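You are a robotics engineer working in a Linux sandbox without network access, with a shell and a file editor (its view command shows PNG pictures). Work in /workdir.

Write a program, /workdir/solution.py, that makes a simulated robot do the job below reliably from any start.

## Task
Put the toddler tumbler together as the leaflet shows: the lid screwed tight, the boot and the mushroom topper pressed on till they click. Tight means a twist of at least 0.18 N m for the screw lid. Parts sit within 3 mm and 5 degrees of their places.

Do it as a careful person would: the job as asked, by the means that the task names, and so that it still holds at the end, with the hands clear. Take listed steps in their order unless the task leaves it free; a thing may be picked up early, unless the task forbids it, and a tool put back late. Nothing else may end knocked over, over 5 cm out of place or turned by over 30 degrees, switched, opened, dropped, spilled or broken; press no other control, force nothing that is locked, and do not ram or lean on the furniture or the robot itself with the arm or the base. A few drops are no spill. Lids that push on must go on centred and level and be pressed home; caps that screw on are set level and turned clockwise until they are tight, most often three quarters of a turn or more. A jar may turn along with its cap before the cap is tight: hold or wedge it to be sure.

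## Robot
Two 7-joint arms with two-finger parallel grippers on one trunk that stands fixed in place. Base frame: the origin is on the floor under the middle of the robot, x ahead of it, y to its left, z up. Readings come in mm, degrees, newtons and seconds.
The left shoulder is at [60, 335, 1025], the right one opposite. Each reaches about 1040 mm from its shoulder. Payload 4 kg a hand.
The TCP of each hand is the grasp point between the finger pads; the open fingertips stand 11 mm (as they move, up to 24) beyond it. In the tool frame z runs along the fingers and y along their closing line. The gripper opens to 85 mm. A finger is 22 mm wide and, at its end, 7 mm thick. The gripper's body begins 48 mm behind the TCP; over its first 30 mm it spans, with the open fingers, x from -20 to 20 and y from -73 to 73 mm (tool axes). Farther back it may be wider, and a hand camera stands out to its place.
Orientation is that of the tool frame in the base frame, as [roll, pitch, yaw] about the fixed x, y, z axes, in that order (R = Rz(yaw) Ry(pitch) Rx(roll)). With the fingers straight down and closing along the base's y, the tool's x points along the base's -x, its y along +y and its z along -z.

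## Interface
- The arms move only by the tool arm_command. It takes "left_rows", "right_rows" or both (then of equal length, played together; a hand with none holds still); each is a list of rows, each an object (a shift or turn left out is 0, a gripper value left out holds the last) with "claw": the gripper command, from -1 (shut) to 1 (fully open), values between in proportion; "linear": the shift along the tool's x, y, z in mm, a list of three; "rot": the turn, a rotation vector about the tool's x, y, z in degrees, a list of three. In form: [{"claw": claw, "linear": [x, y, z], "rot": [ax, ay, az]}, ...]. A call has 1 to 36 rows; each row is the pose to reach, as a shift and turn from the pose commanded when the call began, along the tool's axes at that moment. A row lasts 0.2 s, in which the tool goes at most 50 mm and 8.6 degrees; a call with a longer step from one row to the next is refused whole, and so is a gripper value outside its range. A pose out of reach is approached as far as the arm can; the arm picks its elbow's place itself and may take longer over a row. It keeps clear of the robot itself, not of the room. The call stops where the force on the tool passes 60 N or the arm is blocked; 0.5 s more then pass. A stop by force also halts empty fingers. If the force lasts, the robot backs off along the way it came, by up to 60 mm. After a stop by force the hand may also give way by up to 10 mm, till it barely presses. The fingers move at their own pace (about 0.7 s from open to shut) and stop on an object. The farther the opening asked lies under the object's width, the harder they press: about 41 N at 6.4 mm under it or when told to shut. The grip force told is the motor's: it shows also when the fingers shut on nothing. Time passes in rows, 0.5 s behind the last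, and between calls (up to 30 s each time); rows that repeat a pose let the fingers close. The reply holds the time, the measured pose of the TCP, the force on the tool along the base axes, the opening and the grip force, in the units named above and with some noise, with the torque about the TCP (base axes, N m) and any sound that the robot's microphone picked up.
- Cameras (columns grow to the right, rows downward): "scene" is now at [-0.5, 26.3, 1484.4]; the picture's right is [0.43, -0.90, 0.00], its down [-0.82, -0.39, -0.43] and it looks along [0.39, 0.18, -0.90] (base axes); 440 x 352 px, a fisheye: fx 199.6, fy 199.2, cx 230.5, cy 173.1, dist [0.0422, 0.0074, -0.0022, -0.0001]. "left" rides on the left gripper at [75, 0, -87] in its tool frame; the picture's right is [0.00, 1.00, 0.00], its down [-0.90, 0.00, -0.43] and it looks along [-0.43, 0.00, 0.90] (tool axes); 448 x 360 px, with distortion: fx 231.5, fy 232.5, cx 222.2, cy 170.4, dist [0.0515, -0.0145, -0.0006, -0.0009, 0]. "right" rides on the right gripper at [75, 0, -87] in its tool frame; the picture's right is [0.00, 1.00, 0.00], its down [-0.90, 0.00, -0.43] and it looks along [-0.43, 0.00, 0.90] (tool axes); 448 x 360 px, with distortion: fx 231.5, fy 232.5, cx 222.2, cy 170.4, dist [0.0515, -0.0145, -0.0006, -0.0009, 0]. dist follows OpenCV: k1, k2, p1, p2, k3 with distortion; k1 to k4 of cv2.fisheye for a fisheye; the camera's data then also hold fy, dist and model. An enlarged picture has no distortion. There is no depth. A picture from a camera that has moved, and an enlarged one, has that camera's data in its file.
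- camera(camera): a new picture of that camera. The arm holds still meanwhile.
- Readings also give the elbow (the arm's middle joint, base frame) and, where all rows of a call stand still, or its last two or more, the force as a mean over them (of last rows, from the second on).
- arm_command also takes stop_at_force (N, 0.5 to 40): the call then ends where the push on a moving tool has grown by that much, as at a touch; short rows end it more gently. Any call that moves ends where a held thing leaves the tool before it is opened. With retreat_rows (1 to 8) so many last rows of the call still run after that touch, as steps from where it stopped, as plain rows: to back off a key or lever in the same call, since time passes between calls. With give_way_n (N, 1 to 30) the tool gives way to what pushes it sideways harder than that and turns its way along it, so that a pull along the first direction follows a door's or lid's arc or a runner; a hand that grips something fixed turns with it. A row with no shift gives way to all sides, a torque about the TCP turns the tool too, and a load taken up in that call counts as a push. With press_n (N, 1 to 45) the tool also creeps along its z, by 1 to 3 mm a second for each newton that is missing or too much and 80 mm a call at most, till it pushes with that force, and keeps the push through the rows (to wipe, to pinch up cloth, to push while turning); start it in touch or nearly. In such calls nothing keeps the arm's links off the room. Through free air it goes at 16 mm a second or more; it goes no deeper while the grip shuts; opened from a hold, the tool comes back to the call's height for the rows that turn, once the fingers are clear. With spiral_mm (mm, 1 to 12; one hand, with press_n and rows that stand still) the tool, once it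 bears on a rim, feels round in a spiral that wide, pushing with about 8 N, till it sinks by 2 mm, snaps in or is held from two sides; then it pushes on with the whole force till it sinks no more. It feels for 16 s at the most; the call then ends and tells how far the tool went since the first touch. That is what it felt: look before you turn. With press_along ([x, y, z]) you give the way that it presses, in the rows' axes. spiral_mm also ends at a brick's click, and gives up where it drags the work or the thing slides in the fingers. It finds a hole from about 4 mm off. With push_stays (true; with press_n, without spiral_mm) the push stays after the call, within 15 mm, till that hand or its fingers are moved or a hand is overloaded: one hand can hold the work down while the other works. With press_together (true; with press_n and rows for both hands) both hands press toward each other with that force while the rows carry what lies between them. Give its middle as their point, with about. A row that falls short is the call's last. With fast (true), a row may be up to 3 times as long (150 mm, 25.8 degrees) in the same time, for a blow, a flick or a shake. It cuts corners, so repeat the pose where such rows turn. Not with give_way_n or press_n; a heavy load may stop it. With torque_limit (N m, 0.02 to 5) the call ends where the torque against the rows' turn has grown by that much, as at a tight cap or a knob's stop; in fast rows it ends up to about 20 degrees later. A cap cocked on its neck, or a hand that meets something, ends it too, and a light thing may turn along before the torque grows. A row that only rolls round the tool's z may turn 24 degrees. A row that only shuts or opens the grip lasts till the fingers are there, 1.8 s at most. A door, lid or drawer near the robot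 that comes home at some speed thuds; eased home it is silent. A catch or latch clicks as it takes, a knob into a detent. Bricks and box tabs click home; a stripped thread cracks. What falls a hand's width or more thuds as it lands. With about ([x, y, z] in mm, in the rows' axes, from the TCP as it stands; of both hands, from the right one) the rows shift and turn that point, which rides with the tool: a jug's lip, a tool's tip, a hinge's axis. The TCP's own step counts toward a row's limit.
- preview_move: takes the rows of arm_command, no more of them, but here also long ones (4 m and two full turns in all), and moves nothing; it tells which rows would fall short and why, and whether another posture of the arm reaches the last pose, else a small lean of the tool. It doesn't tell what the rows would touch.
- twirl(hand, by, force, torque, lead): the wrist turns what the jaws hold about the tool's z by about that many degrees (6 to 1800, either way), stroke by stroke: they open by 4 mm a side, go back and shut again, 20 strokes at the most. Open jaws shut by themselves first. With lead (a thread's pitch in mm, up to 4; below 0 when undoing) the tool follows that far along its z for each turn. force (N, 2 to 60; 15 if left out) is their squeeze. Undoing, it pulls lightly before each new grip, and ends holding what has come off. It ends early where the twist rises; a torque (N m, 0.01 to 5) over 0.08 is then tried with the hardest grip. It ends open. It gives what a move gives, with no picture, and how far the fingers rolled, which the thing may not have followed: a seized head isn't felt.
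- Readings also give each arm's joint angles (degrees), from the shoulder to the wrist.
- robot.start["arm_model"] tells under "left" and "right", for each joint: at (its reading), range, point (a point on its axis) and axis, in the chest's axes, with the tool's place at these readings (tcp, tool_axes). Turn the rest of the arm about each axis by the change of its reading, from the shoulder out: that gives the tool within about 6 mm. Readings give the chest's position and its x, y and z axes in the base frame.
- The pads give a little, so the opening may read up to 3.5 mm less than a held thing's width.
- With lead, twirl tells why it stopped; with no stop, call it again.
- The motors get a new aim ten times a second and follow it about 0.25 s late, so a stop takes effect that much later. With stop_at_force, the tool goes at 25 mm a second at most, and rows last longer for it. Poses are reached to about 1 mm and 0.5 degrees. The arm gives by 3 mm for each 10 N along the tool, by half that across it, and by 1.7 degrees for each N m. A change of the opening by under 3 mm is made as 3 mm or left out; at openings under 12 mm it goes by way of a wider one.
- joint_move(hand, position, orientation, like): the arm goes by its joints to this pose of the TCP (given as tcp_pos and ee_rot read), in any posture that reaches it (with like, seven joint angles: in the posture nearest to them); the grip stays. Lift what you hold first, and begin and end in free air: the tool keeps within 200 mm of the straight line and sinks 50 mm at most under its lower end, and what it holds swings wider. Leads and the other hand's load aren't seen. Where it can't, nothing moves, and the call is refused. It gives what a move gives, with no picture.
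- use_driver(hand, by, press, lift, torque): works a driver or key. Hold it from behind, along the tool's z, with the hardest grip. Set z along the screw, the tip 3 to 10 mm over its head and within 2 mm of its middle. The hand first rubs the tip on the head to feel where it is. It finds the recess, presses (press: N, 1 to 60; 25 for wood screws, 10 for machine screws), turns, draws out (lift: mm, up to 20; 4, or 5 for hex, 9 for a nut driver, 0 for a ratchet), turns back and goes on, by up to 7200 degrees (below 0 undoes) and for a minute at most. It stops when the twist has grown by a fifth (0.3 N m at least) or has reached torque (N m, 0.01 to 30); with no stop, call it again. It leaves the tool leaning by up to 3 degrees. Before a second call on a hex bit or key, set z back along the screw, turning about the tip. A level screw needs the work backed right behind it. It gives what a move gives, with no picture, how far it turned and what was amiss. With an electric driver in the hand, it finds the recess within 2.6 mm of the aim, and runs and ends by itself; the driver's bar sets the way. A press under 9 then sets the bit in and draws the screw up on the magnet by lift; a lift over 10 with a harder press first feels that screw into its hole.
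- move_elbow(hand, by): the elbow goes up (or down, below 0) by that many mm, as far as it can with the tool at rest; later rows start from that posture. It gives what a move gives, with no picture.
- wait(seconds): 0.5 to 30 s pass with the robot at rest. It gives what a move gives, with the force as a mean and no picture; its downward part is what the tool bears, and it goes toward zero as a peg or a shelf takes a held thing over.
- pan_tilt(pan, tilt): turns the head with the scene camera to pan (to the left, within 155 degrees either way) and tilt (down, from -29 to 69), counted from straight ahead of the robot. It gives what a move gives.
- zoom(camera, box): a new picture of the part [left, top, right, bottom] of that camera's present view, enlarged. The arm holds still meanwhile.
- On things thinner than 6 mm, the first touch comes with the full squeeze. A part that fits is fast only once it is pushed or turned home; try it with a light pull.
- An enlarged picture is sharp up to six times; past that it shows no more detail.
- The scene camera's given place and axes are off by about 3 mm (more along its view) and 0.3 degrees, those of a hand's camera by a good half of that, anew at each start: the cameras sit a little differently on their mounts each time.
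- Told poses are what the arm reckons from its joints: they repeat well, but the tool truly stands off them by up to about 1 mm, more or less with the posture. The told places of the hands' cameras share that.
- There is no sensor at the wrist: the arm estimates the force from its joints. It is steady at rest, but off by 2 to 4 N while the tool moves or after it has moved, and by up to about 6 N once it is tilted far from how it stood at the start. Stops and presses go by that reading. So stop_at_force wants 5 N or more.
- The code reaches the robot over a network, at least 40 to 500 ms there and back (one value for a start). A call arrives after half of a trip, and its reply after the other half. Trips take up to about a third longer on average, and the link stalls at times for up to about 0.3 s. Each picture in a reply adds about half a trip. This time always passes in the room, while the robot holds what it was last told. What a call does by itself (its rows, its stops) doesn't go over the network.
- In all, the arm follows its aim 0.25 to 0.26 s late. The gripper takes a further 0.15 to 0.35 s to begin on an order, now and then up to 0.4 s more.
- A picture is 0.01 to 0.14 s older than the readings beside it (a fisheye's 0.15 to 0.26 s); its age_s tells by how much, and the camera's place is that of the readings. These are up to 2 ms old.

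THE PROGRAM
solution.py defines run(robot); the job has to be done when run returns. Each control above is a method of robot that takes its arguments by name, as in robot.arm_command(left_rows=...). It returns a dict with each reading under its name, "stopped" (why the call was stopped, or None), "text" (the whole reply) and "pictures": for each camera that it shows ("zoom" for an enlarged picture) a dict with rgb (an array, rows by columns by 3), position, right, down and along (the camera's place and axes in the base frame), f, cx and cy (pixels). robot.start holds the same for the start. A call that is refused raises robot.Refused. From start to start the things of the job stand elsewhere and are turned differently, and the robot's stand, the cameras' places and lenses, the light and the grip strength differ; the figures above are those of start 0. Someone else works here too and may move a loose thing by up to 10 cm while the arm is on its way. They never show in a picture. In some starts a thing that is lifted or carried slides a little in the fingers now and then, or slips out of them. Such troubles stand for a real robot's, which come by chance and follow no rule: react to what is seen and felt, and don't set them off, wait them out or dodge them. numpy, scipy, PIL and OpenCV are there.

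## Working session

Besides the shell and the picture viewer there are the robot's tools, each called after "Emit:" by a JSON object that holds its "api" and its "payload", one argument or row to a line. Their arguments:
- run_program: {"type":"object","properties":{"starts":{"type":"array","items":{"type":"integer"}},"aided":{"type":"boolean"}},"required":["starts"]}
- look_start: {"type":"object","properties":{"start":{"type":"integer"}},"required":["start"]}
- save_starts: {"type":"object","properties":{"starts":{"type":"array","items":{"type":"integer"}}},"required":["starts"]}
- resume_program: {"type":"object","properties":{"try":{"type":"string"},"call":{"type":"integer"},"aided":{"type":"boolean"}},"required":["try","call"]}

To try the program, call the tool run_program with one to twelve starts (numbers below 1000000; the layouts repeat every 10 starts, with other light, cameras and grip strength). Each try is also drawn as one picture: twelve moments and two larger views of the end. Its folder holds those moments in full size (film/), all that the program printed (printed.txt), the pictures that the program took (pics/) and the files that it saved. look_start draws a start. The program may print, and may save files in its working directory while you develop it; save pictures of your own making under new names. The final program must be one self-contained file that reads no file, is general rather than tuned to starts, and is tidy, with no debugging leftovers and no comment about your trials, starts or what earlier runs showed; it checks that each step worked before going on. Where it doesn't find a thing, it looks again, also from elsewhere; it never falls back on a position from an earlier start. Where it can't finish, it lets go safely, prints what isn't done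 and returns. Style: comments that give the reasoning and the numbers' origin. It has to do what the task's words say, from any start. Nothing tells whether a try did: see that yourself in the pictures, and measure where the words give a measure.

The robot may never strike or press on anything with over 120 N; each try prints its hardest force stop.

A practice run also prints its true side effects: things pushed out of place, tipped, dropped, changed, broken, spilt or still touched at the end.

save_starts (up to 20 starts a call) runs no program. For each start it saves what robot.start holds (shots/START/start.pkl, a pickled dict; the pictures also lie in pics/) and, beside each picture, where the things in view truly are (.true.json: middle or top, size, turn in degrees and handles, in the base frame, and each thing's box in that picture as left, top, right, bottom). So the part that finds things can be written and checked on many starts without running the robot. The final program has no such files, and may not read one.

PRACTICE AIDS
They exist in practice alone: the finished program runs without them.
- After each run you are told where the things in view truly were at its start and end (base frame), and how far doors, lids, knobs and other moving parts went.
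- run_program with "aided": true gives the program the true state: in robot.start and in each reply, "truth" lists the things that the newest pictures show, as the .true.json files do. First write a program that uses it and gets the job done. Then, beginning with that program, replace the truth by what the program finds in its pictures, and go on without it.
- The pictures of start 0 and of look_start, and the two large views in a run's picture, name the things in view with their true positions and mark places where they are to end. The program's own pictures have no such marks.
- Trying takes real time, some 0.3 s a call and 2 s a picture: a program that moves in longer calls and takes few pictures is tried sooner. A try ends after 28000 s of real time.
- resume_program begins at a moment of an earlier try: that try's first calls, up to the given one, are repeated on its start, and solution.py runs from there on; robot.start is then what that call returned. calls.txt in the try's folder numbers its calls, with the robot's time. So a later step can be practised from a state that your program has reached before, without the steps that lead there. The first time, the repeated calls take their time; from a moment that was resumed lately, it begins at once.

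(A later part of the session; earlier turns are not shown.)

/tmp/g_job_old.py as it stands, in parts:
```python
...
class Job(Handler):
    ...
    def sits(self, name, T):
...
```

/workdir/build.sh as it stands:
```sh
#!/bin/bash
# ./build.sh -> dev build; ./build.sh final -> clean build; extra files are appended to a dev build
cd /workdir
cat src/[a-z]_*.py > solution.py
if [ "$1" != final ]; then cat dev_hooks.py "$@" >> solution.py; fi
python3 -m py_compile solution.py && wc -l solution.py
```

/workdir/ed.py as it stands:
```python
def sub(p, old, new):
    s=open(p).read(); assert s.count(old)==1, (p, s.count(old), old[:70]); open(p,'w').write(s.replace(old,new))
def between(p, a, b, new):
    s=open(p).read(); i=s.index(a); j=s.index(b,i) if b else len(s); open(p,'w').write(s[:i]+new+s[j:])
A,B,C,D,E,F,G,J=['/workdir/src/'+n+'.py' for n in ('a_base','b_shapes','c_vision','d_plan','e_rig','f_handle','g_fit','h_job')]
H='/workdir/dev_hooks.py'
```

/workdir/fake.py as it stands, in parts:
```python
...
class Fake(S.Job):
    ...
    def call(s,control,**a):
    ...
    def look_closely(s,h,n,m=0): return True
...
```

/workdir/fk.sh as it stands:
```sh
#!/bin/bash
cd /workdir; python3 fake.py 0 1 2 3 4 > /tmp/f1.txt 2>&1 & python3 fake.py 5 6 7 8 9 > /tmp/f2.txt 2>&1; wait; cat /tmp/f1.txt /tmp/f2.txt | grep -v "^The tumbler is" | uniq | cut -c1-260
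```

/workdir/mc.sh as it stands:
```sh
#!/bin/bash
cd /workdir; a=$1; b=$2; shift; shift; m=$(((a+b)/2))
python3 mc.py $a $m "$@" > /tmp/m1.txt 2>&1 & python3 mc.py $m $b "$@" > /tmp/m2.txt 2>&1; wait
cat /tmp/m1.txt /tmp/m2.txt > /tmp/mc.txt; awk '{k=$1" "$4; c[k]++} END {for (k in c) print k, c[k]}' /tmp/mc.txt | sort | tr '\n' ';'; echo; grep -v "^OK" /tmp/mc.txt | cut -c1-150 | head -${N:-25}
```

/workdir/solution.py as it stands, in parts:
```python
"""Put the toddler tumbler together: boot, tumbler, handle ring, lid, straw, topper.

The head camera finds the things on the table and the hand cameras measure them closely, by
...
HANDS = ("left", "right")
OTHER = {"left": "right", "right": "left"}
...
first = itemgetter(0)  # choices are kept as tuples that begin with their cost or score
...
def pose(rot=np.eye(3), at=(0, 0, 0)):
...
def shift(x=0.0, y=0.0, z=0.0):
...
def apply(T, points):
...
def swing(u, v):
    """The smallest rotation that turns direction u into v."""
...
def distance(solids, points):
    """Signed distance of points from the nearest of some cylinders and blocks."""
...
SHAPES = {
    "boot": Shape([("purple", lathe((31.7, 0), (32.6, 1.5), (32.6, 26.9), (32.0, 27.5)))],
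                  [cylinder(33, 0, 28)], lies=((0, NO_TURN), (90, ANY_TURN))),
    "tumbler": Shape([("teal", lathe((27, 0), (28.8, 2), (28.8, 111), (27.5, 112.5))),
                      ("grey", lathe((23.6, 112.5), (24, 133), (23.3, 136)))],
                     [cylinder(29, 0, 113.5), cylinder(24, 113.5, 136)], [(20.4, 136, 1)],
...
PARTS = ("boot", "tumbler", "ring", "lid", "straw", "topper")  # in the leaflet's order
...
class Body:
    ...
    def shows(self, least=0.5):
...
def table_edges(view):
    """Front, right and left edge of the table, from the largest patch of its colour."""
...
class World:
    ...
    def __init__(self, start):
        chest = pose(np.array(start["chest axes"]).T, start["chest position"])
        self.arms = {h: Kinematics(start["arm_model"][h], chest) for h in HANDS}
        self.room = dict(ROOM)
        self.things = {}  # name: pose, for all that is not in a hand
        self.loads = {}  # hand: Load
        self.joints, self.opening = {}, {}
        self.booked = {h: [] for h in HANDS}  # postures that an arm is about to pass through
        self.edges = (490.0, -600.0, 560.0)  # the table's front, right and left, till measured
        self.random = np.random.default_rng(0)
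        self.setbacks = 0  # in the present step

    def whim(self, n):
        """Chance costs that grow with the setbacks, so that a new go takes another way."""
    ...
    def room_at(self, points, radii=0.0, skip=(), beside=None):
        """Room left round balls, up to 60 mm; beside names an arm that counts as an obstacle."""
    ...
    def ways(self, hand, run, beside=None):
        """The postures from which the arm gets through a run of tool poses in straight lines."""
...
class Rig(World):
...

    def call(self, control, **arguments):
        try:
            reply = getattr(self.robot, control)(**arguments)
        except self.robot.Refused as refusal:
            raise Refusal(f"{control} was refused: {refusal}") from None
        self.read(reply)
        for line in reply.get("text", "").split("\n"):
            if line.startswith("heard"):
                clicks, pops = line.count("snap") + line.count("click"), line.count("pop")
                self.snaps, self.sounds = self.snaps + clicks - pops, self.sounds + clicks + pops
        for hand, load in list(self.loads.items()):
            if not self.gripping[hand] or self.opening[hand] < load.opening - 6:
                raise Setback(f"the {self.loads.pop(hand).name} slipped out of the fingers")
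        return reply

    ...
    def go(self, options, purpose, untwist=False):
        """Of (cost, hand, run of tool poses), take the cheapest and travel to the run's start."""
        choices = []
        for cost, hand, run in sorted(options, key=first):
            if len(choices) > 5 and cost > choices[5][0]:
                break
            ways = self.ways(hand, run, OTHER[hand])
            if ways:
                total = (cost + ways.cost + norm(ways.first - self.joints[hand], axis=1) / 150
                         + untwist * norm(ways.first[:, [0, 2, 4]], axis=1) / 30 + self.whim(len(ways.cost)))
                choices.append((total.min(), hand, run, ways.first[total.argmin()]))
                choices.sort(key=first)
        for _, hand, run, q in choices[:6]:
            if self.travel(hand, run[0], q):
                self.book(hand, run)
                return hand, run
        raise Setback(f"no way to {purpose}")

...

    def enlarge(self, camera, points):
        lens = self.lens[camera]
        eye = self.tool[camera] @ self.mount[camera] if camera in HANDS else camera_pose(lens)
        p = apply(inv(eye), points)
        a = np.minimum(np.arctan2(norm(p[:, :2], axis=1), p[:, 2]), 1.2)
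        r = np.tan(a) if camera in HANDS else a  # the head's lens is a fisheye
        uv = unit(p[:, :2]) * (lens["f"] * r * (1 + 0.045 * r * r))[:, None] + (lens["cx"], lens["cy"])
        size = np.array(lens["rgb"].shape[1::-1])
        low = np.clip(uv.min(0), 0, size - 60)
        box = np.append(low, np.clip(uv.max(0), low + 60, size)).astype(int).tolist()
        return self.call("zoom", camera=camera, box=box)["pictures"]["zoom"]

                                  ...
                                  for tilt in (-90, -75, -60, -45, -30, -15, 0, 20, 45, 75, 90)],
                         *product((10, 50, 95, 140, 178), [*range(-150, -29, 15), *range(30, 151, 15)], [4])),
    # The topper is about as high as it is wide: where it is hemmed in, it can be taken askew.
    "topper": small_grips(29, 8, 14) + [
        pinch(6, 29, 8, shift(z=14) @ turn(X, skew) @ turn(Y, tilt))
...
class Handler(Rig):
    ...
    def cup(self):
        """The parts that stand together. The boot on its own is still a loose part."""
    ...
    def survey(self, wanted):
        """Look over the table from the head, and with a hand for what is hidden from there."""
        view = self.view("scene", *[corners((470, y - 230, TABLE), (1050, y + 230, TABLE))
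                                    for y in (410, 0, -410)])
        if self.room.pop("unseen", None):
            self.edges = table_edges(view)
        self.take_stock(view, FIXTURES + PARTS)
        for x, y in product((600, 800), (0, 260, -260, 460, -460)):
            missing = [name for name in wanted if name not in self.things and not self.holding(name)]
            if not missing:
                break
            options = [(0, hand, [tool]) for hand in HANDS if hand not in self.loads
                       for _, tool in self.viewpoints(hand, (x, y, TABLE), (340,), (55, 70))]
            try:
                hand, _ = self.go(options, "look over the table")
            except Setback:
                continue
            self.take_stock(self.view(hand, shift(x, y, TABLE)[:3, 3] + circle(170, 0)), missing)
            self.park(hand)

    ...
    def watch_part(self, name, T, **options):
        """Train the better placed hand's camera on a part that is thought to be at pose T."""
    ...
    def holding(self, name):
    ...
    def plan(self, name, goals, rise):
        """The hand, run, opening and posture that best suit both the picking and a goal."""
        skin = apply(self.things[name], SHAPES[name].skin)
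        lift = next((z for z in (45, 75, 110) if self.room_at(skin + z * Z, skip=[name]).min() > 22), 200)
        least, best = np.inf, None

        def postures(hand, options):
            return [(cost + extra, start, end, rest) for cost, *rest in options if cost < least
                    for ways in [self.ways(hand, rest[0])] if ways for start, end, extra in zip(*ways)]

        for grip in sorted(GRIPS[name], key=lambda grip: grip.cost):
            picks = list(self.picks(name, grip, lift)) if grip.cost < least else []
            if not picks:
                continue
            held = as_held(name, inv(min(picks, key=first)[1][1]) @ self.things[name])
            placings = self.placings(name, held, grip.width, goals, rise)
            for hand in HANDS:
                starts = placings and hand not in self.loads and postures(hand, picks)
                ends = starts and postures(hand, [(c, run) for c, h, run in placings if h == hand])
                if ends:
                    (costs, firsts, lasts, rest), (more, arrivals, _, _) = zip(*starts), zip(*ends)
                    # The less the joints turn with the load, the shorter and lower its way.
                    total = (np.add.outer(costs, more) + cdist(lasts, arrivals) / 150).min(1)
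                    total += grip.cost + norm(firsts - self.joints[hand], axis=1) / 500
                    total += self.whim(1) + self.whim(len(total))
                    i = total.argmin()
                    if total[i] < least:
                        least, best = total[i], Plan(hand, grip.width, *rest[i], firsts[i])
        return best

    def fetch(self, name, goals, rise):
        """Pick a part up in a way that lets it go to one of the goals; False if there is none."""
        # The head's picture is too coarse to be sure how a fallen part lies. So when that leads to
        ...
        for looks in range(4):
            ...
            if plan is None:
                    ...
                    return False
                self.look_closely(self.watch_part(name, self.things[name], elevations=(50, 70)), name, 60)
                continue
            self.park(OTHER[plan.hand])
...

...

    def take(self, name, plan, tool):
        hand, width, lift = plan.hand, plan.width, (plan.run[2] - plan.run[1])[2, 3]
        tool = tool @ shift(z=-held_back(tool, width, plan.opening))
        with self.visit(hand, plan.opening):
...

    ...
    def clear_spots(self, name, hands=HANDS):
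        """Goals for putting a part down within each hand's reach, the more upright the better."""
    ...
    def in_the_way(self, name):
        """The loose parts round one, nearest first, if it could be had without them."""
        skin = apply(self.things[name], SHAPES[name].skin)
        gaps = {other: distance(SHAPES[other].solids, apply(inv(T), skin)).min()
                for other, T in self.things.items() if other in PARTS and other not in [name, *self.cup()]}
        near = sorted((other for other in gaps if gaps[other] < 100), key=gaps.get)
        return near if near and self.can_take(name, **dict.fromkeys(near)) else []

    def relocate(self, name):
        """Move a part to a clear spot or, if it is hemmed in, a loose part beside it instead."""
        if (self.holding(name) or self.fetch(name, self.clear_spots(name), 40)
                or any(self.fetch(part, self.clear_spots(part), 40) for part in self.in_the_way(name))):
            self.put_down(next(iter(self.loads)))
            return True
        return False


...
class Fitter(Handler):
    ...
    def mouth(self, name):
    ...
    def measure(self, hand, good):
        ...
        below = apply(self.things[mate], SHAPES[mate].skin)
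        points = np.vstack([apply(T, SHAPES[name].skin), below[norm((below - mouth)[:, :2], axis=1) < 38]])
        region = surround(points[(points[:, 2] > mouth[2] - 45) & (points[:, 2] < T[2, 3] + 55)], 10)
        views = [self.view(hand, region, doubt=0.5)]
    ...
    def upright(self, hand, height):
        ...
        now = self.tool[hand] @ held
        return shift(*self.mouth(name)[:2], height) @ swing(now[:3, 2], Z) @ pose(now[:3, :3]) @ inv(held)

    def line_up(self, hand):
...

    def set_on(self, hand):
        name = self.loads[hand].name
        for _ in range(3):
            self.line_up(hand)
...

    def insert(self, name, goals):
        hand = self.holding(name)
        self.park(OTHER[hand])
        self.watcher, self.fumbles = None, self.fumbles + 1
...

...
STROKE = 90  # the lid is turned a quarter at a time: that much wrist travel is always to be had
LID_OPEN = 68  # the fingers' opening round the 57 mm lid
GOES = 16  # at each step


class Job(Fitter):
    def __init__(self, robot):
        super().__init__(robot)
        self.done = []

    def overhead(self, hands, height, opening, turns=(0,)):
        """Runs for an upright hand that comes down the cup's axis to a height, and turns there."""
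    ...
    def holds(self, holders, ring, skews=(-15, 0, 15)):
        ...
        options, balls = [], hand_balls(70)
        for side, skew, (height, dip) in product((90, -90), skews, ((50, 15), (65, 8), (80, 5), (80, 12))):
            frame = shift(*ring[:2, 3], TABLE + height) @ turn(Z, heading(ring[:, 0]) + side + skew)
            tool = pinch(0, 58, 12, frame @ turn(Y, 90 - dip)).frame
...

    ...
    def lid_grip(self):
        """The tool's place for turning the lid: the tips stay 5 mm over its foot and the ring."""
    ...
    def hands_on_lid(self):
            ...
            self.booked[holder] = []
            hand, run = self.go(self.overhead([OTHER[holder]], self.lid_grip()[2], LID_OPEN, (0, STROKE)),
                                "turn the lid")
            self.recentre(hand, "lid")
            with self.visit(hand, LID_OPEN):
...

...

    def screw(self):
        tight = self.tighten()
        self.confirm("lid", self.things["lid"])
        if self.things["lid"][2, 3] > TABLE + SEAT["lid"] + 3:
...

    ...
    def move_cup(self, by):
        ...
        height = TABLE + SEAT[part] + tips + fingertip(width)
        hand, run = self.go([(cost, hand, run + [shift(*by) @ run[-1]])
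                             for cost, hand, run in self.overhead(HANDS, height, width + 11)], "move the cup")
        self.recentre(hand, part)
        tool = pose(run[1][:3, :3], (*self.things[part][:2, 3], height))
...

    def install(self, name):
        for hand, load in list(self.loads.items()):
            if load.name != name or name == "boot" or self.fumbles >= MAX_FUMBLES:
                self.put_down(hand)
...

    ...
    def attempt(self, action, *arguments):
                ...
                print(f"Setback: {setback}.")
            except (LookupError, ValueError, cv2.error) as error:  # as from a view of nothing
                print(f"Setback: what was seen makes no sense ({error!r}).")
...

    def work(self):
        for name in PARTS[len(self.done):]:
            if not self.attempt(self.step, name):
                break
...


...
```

```bash
cd /workdir && python3 - <<'E'
from ed import *
sub(E,'''                total = (cost + ways.cost + norm(ways.first - self.joints[hand], axis=1) / 150
                         + untwist * norm(ways.first[:, [0, 2, 4]], axis=1) / 30 + self.whim(len(ways.cost)))
''','''                total = cost + ways.cost + norm(ways.first - self.joints[hand], axis=1) / 150
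                total += untwist * norm(ways.first[:, [0, 2, 4]], axis=1) / 30 + self.whim(len(total))
''')
sub(F,'''                         *product((10, 50, 95, 140, 178), [*range(-150, -29, 15), *range(30, 151, 15)], [4])),
''','''                         *product((10, 50, 95, 140, 178),
                                  [*range(-150, -29, 15), *range(30, 151, 15)], [4])),
''')
sub(F,'''        lift = next((z for z in (45, 75, 110) if self.room_at(skin + z * Z, skip=[name]).min() > 22), 200)
''','''        lifts = [z for z in (45, 75, 110) if self.room_at(skin + z * Z, skip=[name]).min() > 22]
        lift = min(lifts, default=200)  # straight up, till the part is clear of its neighbours
''')
sub(F,'''                self.look_closely(self.watch_part(name, self.things[name], elevations=(50, 70)), name, 60)
''','''                watcher = self.watch_part(name, self.things[name], elevations=(50, 70))
                self.look_closely(watcher, name, margin=60)
''')
sub(F,'''        if (self.holding(name) or self.fetch(name, self.clear_spots(name), 40)
                or any(self.fetch(part, self.clear_spots(part), 40) for part in self.in_the_way(name))):
''' if False else '''                or any(self.fetch(part, self.clear_spots(part), 40) for part in self.in_the_way(name))):
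''','''                or any(self.fetch(part, self.clear_spots(part), 40)
                       for part in self.in_the_way(name))):
''')
sub(G,'''        points = np.vstack([apply(T, SHAPES[name].skin), below[norm((below - mouth)[:, :2], axis=1) < 38]])
''','''        below = below[norm((below - mouth)[:, :2], axis=1) < 38]  # without the ring's handles
        points = np.vstack([apply(T, SHAPES[name].skin), below])
''')
sub(G,'''        return shift(*self.mouth(name)[:2], height) @ swing(now[:3, 2], Z) @ pose(now[:3, :3]) @ inv(held)
''','''        level = swing(now[:3, 2], Z) @ pose(now[:3, :3])
        return shift(*self.mouth(name)[:2], height) @ level @ inv(held)
''')
sub(J,'''        for side, skew, (height, dip) in product((90, -90), skews, ((50, 15), (65, 8), (80, 5), (80, 12))):
''','''        levels = (50, 15), (65, 8), (80, 5), (80, 12)  # height, and a dip that lifts the wrist clear
        for side, skew, (height, dip) in product((90, -90), skews, levels):
''')
sub(J,'''            hand, run = self.go(self.overhead([OTHER[holder]], self.lid_grip()[2], LID_OPEN, (0, STROKE)),
                                "turn the lid")
''','''            options = self.overhead([OTHER[holder]], self.lid_grip()[2], LID_OPEN, (0, STROKE))
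            hand, run = self.go(options, "turn the lid")
''')
sub(J,'''        hand, run = self.go([(cost, hand, run + [shift(*by) @ run[-1]])
                             for cost, hand, run in self.overhead(HANDS, height, width + 11)], "move the cup")
''','''        options = [(cost, hand, run + [shift(*by) @ run[-1]])
                   for cost, hand, run in self.overhead(HANDS, height, width + 11)]
        hand, run = self.go(options, "move the cup")
''')
sub(D,'''        self.edges = (490.0, -600.0, 560.0)  # the table's front, right and left, till measured
''','''        self.edges = None  # the table's front, right and left, once they have been seen
''')
sub(F,'''        if self.room.pop("unseen", None):
            self.edges = table_edges(view)
''','''        if self.edges is None:
            self.edges = table_edges(view)
            del self.room["unseen"]
''')
sub(F,'''        view = self.view("scene", *[corners''','''        # Three enlargements cover the table within reach, at a size that shows the small parts.
        view = self.view("scene", *[corners''')
sub(E,'''    def call(self, control, **arguments):
''','''    def call(self, control, **arguments):
        """Use a control, and note the readings, the sounds and any load that has gone."""
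''')
sub(E,'''    def enlarge(self, camera, points):
''','''    def enlarge(self, camera, points):
        """An enlargement round some points; both kinds of lens distort by about 0.045 r^3."""
''')
sub(F,'''    def take(self, name, plan, tool):
''','''    def take(self, name, plan, tool):
        """Go in slowly to a tool pose, grip the part, check the grip by its width, and lift."""
''')
sub(G,'''    def set_on(self, hand):
''','''    def set_on(self, hand):
        """Line a load up and lower it. If it bears 4 mm early or more, it has met a rim."""
''')
sub(G,'''    def insert(self, name, goals):
''','''    def insert(self, name, goals):
        """Bring a held part to the cup, set it on, let go and see that it sits."""
''')
sub(J,'''    def install(self, name):
''','''    def install(self, name):
        """Get a part onto the cup; if it can't be had as it lies, first change how things lie."""
''')
sub(J,'''class Job(Fitter):
    def __init__''','''class Job(Fitter):
    """The leaflet's steps, with the pressing and the screwing."""

    def __init__''')
sub(J,'''    def screw(self):
''','''    def screw(self):
        """Tighten the lid. A twist alone proves nothing: the lid must also have come down."""
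''')
sub(J,'''    def work(self):
''','''    def work(self):
        """Take the steps in order as far as they succeed, and end with the hands clear."""
''')
sub(J,"except (LookupError, ValueError, cv2.error) as error:  # as from a view of nothing","except (LookupError, ValueError, ArithmeticError, cv2.error) as error:  # from a blank view")
sub(J,"GOES = 16  # at each step","GOES = 16  # at each step: a dropped part may take several to be turned the right way up")
sub(A,'''"""Put the toddler tumbler together: boot, tumbler, handle ring, lid, straw, topper.
''','''"""Put the toddler tumbler together as its leaflet shows.

The tumbler is pressed into the boot, the handle ring goes on its neck, the lid is screwed tight
while the other hand holds the tumbler, the straw goes in, and the topper is pressed on the straw.
''')
E
grep -n "edges" fake.py mc.py t10.py | head; ./build.sh final; awk 'length>105 {print FILENAME": "FNR": "length}' src/*.py; grep -n -i "trial\|earlier\|start [0-9]\|debug\|TODO\|truth\|open(" solution.py
```

```text
fake.py:61:        d=data(st); j=Fake(d['start'],tru(d,F[st])); j.edges=(491,-630,480 if st%10==4 else 570); t=time.time()
mc.py:7:    st=int(rng.integers(10)); d=data(st); T=tru(d,F[st]); j=Fake(d['start'],T); j.edges=(491,-630,480 if st==4 else 570)
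2122 solution.py
src/f_handle.py: 425: 107
2060:        """One step of the leaflet, from wherever an earlier go at it has left things."""
```

```bash
cd /workdir && python3 - <<'E'
from ed import *
sub(F,'''        gaps = {other: distance(SHAPES[other].solids, apply(inv(T), skin)).min()
                for other, T in self.things.items() if other in PARTS and other not in [name, *self.cup()]}
''','''        loose = [other for other in self.things if other in PARTS and other not in [name, *self.cup()]]
        gaps = {other: distance(SHAPES[other].solids, apply(inv(self.things[other]), skin)).min()
                for other in loose}
''')
E
./build.sh >/dev/null; ./fk.sh 2>&1 | cut -c1-200 | grep -c "topp [lr]"; timeout 400 ./mc.sh 10 26; ./build.sh final; awk 'length>105' solution.py | wc -l; md5sum solution.py
```

```text
10
File 268, 2;File 285, 2;File 30, 2;File 317, 2;File 318, 2;OK lid 1;OK ring 1;OK straw 1;OK topper 1;OK tumbler 2;Traceback call 2;TypeError: an 2;action(*arguments)  2;if and 2;self.install(name)  2;self.look_closely(watcher,  2;with  2;~~~~~~^^^^^^^^^^^^  2;~~~~~~~~~^^^^^^^^^^^^^  2;~~~~~~~~~~^^^^^^^^^^^^^^^^^^^^^^^^^^^^^^^^^^^^^^^^^  2;~~~~~~~~~~~~^^^^^^  2;~~~~~~~~~~~~~~~~~^^^^^^^^^^^^^^^^^^^^^^^^^^  2;
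Traceback (most recent call last):
  File "/workdir/mc.py", line 30, in <module>
    with contextlib.redirect_stdout(out): ok=j.attempt(j.step,name)
                                             ~~~~~~~~~^^^^^^^^^^^^^
  File "/workdir/src/h_job.py", line 318, in attempt
    action(*arguments)
    ~~~~~~^^^^^^^^^^^^
  File "/workdir/src/h_job.py", line 285, in step
    self.install(name)
    ~~~~~~~~~~~~^^^^^^
  File "/workdir/src/h_job.py", line 268, in install
    if not self.holding(name) and not self.fetch(name, self.seats(name), self.rise(name)):
                                      ~~~~~~~~~~^^^^^^^^^^^^^^^^^^^^^^^^^^^^^^^^^^^^^^^^^
  File "/workdir/src/f_handle.py", line 317, in fetch
    self.look_closely(watcher, name, margin=60)
    ~~~~~~~~~~~~~~~~~^^^^^^^^^^^^^^^^^^^^^^^^^^
TypeError: Fake.look_closely() got an unexpected keyword argument 'margin'
Traceback (most recent call last):
  File "/workdir/mc.py", line 30, in <module>
    with contextlib.redirect_stdout(out): ok=j.attempt(j.step,name)
                                             ~~~~~~~~~^^^^^^^^^^^^^
  File "/workdir/src/h_job.py", line 318, in attempt
    action(*arguments)
    ~~~~~~^^^^^^^^^^^^
  File "/workdir/src/h_job.py", line 285, in step
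2123 solution.py
0
363e9193770885685e14354c20bafefc  solution.py
```

```bash
cd /workdir && grep -n "def look_closely" fake.py mc.py; sed -i 's/def look_closely(self,\([a-z]*\),\([a-z]*\),[^)]*)/def look_closely(self,\1,\2,margin=25)/; s/def look_closely(s,\([a-z]*\),\([a-z]*\),[^)]*)/def look_closely(s,\1,\2,margin=25)/' fake.py mc.py; grep -n "def look_closely" fake.py mc.py; timeout 500 ./mc.sh 10 30 | cut -c1-200; md5sum solution.py
```

```text
fake.py:31:    def look_closely(s,h,n,m=0): return True
fake.py:31:    def look_closely(s,h,n,margin=25): return True
OK lid 4;OK ring 4;OK straw 4;OK topper 4;OK tumbler 4;
363e9193770885685e14354c20bafefc  solution.py
```

Emit:
{"api": "run_program", "payload": {
  "starts": [200,201,202,203,204,205,206,207,208,209]
}}

```text
start 200: the program ran to its end; ended at 709 s after 364 calls; force stops 0; side effects: none; picture: runs/042_start200/film.png
truly, at the start (base frame, mm): silicone boot middle [676.0, 23.0, 754.0], turned 41.0 degrees; handle ring middle [707.0, 514.0, 757.0], turned -19.0 degrees; drinking straw middle [634.0, -86.0, 840.0], turned -112.0 degrees; toddler tumbler middle [669.0, 337.0, 769.0], turned 132.0 degrees; screw lid middle [658.0, 125.0, 757.0], turned -112.0 degrees; mushroom topper middle [763.0, 92.0, 753.0], turned -12.0 degrees; straw holder middle [634.0, -86.0, 763.0], turned -112.0 degrees; wooden stand middle [636.0, 433.0, 784.0], turned -61.0 degrees
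truly, at the end (base frame, mm): silicone boot middle [619.0, 41.0, 754.0], turned 42.0 degrees; handle ring middle [619.0, 41.0, 826.0], turned 23.0 degrees; drinking straw middle [620.0, 41.0, 842.0], turned -111.0 degrees; toddler tumbler middle [619.0, 41.0, 812.0], turned 139.0 degrees; screw lid middle [619.0, 41.0, 881.0], turned -127.0 degrees; mushroom topper middle [620.0, 41.0, 938.0], turned -16.0 degrees; wooden stand middle [636.0, 433.0, 784.0], turned -61.0 degrees
Setback: the boot slipped out of the fingers.
Setback: the boot was moved at the last moment.
Setback: the ring slipped out of the fingers.
Setback: the topper slipped out of the fingers.
The tumbler is put together.

start 201: the program ran to its end; ended at 498 s after 273 calls; force stops 0; side effects: none; picture: runs/042_start201/film.png
truly, at the start (base frame, mm): silicone boot middle [569.0, 174.0, 754.0], turned 10.0 degrees; handle ring middle [627.0, 337.0, 757.0], turned -22.0 degrees; drinking straw middle [810.0, -143.0, 840.0], turned -56.0 degrees; toddler tumbler middle [730.0, 199.0, 769.0], turned -136.0 degrees; screw lid middle [677.0, 58.0, 757.0], turned -58.0 degrees; mushroom topper middle [577.0, 36.0, 753.0], turned -118.0 degrees; wooden stand middle [690.0, 420.0, 784.0], turned -90.0 degrees; straw holder middle [810.0, -143.0, 763.0], turned -56.0 degrees
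truly, at the end (base frame, mm): silicone boot middle [567.0, 168.0, 754.0], turned -3.0 degrees; handle ring middle [566.0, 168.0, 826.0], turned 144.0 degrees; drinking straw middle [567.0, 168.0, 842.0], turned -22.0 degrees; toddler tumbler middle [567.0, 168.0, 812.0], turned 77.0 degrees; screw lid middle [567.0, 168.0, 881.0], turned -86.0 degrees; mushroom topper middle [567.0, 168.0, 938.0], turned -108.0 degrees
The tumbler is put together.

start 202: the program ran to its end; ended at 528 s after 284 calls; force stops 0; side effects: none; picture: runs/042_start202/film.png
truly, at the start (base frame, mm): silicone boot middle [565.0, 39.0, 754.0], turned 55.0 degrees; handle ring middle [781.0, 54.0, 757.0], turned 80.0 degrees; drinking straw middle [631.0, -103.0, 840.0], turned -113.0 degrees; toddler tumbler middle [692.0, 209.0, 769.0], turned 174.0 degrees; screw lid middle [714.0, -191.0, 757.0], turned -82.0 degrees; mushroom topper middle [716.0, -107.0, 753.0], turned 72.0 degrees; straw holder middle [631.0, -103.0, 763.0], turned -113.0 degrees
truly, at the end (base frame, mm): silicone boot middle [565.0, 39.0, 754.0], turned 53.0 degrees; handle ring middle [565.0, 39.0, 826.0], turned 19.0 degrees; drinking straw middle [565.0, 39.0, 842.0], turned -92.0 degrees; toddler tumbler middle [565.0, 39.0, 812.0], turned 107.0 degrees; screw lid middle [565.0, 39.0, 881.0], turned -58.0 degrees; mushroom topper middle [565.0, 39.0, 938.0], turned 102.0 degrees
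The tumbler is put together.

start 203: the program ran to its end; ended at 542 s after 293 calls; force stops 0; side effects: none; picture: runs/042_start203/film.png
truly, at the start (base frame, mm): silicone boot middle [573.0, 46.0, 754.0], turned -37.0 degrees; handle ring middle [764.0, 200.0, 757.0], turned 91.0 degrees; drinking straw middle [602.0, -64.0, 840.0], turned -53.0 degrees; toddler tumbler middle [680.0, 225.0, 769.0], turned -87.0 degrees; screw lid middle [806.0, 25.0, 757.0], turned -90.0 degrees; mushroom topper middle [695.0, 58.0, 753.0], turned 120.0 degrees; straw holder middle [601.0, -64.0, 763.0], turned -53.0 degrees; wooden stand middle [690.0, 420.0, 784.0], turned -90.0 degrees
truly, at the end (base frame, mm): silicone boot middle [574.0, 46.0, 754.0], turned -37.0 degrees; handle ring middle [575.0, 45.0, 826.0], turned -169.0 degrees; drinking straw middle [575.0, 45.0, 842.0], turned -39.0 degrees; toddler tumbler middle [574.0, 46.0, 812.0], turned 85.0 degrees; screw lid middle [574.0, 46.0, 881.0], turned -105.0 degrees; mushroom topper middle [575.0, 45.0, 938.0], turned 102.0 degrees
The tumbler is put together.

start 204: the program ran to its end; ended at 609 s after 314 calls; force stops 0; side effects: none; picture: runs/042_start204/film.png
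truly, at the start (base frame, mm): silicone boot middle [643.0, 6.0, 754.0], turned 7.0 degrees; handle ring middle [597.0, 313.0, 757.0], turned 111.0 degrees; drinking straw middle [715.0, -118.0, 840.0], turned -60.0 degrees; toddler tumbler middle [612.0, 161.0, 769.0], turned -64.0 degrees; screw lid middle [617.0, -146.0, 757.0], turned -109.0 degrees; mushroom topper middle [754.0, 27.0, 753.0], turned 85.0 degrees; wooden stand middle [586.0, 308.0, 784.0], turned -117.0 degrees; straw holder middle [715.0, -118.0, 763.0], turned -60.0 degrees
truly, at the end (base frame, mm): silicone boot middle [597.0, 3.0, 754.0], turned 19.0 degrees; handle ring middle [596.0, 4.0, 826.0], turned -1.0 degrees; drinking straw middle [597.0, 3.0, 842.0], turned -41.0 degrees; toddler tumbler middle [597.0, 3.0, 812.0], turned -122.0 degrees; screw lid middle [597.0, 3.0, 881.0], turned -84.0 degrees; mushroom topper middle [597.0, 3.0, 938.0], turned 74.0 degrees; wooden stand middle [585.0, 308.0, 784.0], turned -117.0 degrees
The tumbler is put together.

start 205: the program ran to its end; ended at 669 s after 352 calls; force stops 0; side effects: none; picture: runs/042_start205/film.png
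truly, at the start (base frame, mm): silicone boot middle [593.0, -51.0, 754.0], turned -89.0 degrees; handle ring middle [555.0, 283.0, 757.0], turned -146.0 degrees; drinking straw middle [700.0, -189.0, 840.0], turned -83.0 degrees; toddler tumbler middle [709.0, 286.0, 769.0], turned 76.0 degrees; screw lid middle [646.0, 60.0, 757.0], turned 110.0 degrees; mushroom topper middle [750.0, 53.0, 753.0], turned 45.0 degrees; wooden stand middle [690.0, 420.0, 784.0], turned -90.0 degrees; straw holder middle [700.0, -189.0, 763.0], turned -83.0 degrees
truly, at the end (base frame, mm): silicone boot middle [593.0, -51.0, 754.0], turned -90.0 degrees; handle ring middle [593.0, -51.0, 826.0], turned 19.0 degrees; drinking straw middle [594.0, -50.0, 842.0], turned -62.0 degrees; toddler tumbler middle [593.0, -51.0, 812.0], turned 108.0 degrees; screw lid middle [593.0, -51.0, 881.0], turned 95.0 degrees; mushroom topper middle [593.0, -50.0, 938.0], turned 6.0 degrees
Setback: the ring slipped out of the fingers.
Setback: the topper slipped out of the fingers.
Setback: the topper slipped out of the fingers.
Setback: the topper couldn't be taken as it lay.
The tumbler is put together.

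start 206: the program ran to its end; ended at 573 s after 326 calls; force stops 0; side effects: none; picture: runs/042_start206/film.png
truly, at the start (base frame, mm): silicone boot middle [600.0, 43.0, 754.0], turned 97.0 degrees; handle ring middle [647.0, 340.0, 757.0], turned -169.0 degrees; drinking straw middle [626.0, -154.0, 840.0], turned -89.0 degrees; toddler tumbler middle [688.0, -57.0, 769.0], turned 4.0 degrees; screw lid middle [838.0, 174.0, 757.0], turned 3.0 degrees; mushroom topper middle [680.0, 222.0, 753.0], turned -131.0 degrees; straw holder middle [626.0, -154.0, 763.0], turned -89.0 degrees; wooden stand middle [597.0, 434.0, 784.0], turned -113.0 degrees
truly, at the end (base frame, mm): silicone boot middle [600.0, 44.0, 754.0], turned 89.0 degrees; handle ring middle [600.0, 44.0, 826.0], turned -165.0 degrees; drinking straw middle [600.0, 44.0, 842.0], turned -62.0 degrees; toddler tumbler middle [600.0, 44.0, 812.0], turned -142.0 degrees; screw lid middle [600.0, 44.0, 881.0], turned -101.0 degrees; mushroom topper middle [600.0, 43.0, 938.0], turned -161.0 degrees; wooden stand middle [597.0, 434.0, 784.0], turned -113.0 degrees
Setback: the ring was moved at the last moment.
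Setback: the lid slipped out of the fingers.
The tumbler is put together.

start 207: the program ran to its end; ended at 537 s after 294 calls; force stops 0; side effects: none; picture: runs/042_start207/film.png
truly, at the start (base frame, mm): silicone boot middle [606.0, 10.0, 754.0], turned 113.0 degrees; handle ring middle [590.0, 311.0, 757.0], turned -146.0 degrees; drinking straw middle [734.0, -103.0, 840.0], turned -94.0 degrees; toddler tumbler middle [727.0, 29.0, 769.0], turned -121.0 degrees; screw lid middle [562.0, 109.0, 757.0], turned 93.0 degrees; mushroom topper middle [690.0, 158.0, 753.0], turned -47.0 degrees; straw holder middle [734.0, -103.0, 763.0], turned -94.0 degrees
truly, at the end (base frame, mm): silicone boot middle [608.0, 11.0, 754.0], turned 113.0 degrees; handle ring middle [608.0, 11.0, 826.0], turned -157.0 degrees; drinking straw middle [608.0, 11.0, 842.0], turned -67.0 degrees; toddler tumbler middle [608.0, 11.0, 812.0], turned -121.0 degrees; screw lid middle [608.0, 11.0, 881.0], turned 100.0 degrees; mushroom topper middle [608.0, 11.0, 937.0], turned -77.0 degrees
The tumbler is put together.

start 208: the program ran to its end; ended at 589 s after 294 calls; force stops 0; side effects: none; picture: runs/042_start208/film.png
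truly, at the start (base frame, mm): silicone boot middle [623.0, 10.0, 754.0], turned 119.0 degrees; handle ring middle [555.0, 270.0, 757.0], turned -155.0 degrees; drinking straw middle [714.0, -169.0, 840.0], turned -94.0 degrees; toddler tumbler middle [745.0, 294.0, 769.0], turned 15.0 degrees; screw lid middle [709.0, 119.0, 757.0], turned 141.0 degrees; mushroom topper middle [816.0, 201.0, 753.0], turned 23.0 degrees; straw holder middle [714.0, -169.0, 763.0], turned -94.0 degrees
truly, at the end (base frame, mm): silicone boot middle [623.0, 9.0, 754.0], turned 119.0 degrees; handle ring middle [623.0, 9.0, 826.0], turned 17.0 degrees; drinking straw middle [623.0, 10.0, 842.0], turned -71.0 degrees; toddler tumbler middle [623.0, 9.0, 812.0], turned 156.0 degrees; screw lid middle [623.0, 9.0, 881.0], turned 108.0 degrees; mushroom topper middle [623.0, 9.0, 938.0], turned -6.0 degrees
The tumbler is put together.

start 209: the program ran to its end; ended at 624 s after 346 calls; force stops 0; side effects: none; picture: runs/042_start209/film.png
truly, at the start (base frame, mm): silicone boot middle [624.0, 2.0, 754.0], turned 113.0 degrees; handle ring middle [609.0, 245.0, 757.0], turned 128.0 degrees; drinking straw middle [724.0, -126.0, 840.0], turned -117.0 degrees; toddler tumbler middle [764.0, 0.0, 769.0], turned -42.0 degrees; screw lid middle [580.0, -160.0, 757.0], turned -13.0 degrees; mushroom topper middle [632.0, 125.0, 753.0], turned 124.0 degrees; straw holder middle [724.0, -125.0, 763.0], turned -117.0 degrees
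truly, at the end (base frame, mm): silicone boot middle [627.0, 2.0, 754.0], turned 113.0 degrees; handle ring middle [627.0, 1.0, 826.0], turned -158.0 degrees; drinking straw middle [628.0, 2.0, 842.0], turned -101.0 degrees; toddler tumbler middle [627.0, 2.0, 812.0], turned 149.0 degrees; screw lid middle [627.0, 2.0, 881.0], turned -7.0 degrees; mushroom topper middle [628.0, 1.0, 938.0], turned 94.0 degrees
Setback: the tumbler couldn't be taken as it lay.
Setback: the tumbler slipped out of the fingers.
The tumbler is put together.
```

```bash
cd /workdir && python3 - <<'E'
import glob,cv2,numpy as np
ims=[]
for s in range(200,210):
    f=sorted(glob.glob(f'runs/042_start{s}/pics/*zoom*.png'))[-1]
    a=cv2.resize(cv2.imread(f),(260,208))
    b=cv2.imread(f'runs/042_start{s}/film.png')[680:900,180:455]
    im=np.vstack([a,cv2.resize(b,(260,208))]); cv2.putText(im,str(s),(4,16),0,0.55,(0,0,255),2); ims.append(im)
cv2.imwrite('m.png',np.vstack([np.hstack(ims[:5]),np.hstack(ims[5:])]))
E
cmp solution.py runs/042_start200/solution.py && echo same; tail -3 runs/042_start202/calls.txt
```

```text
same
282 523.6 s arm_command
283 523.9 s zoom
284 527.9 s joint_move
```

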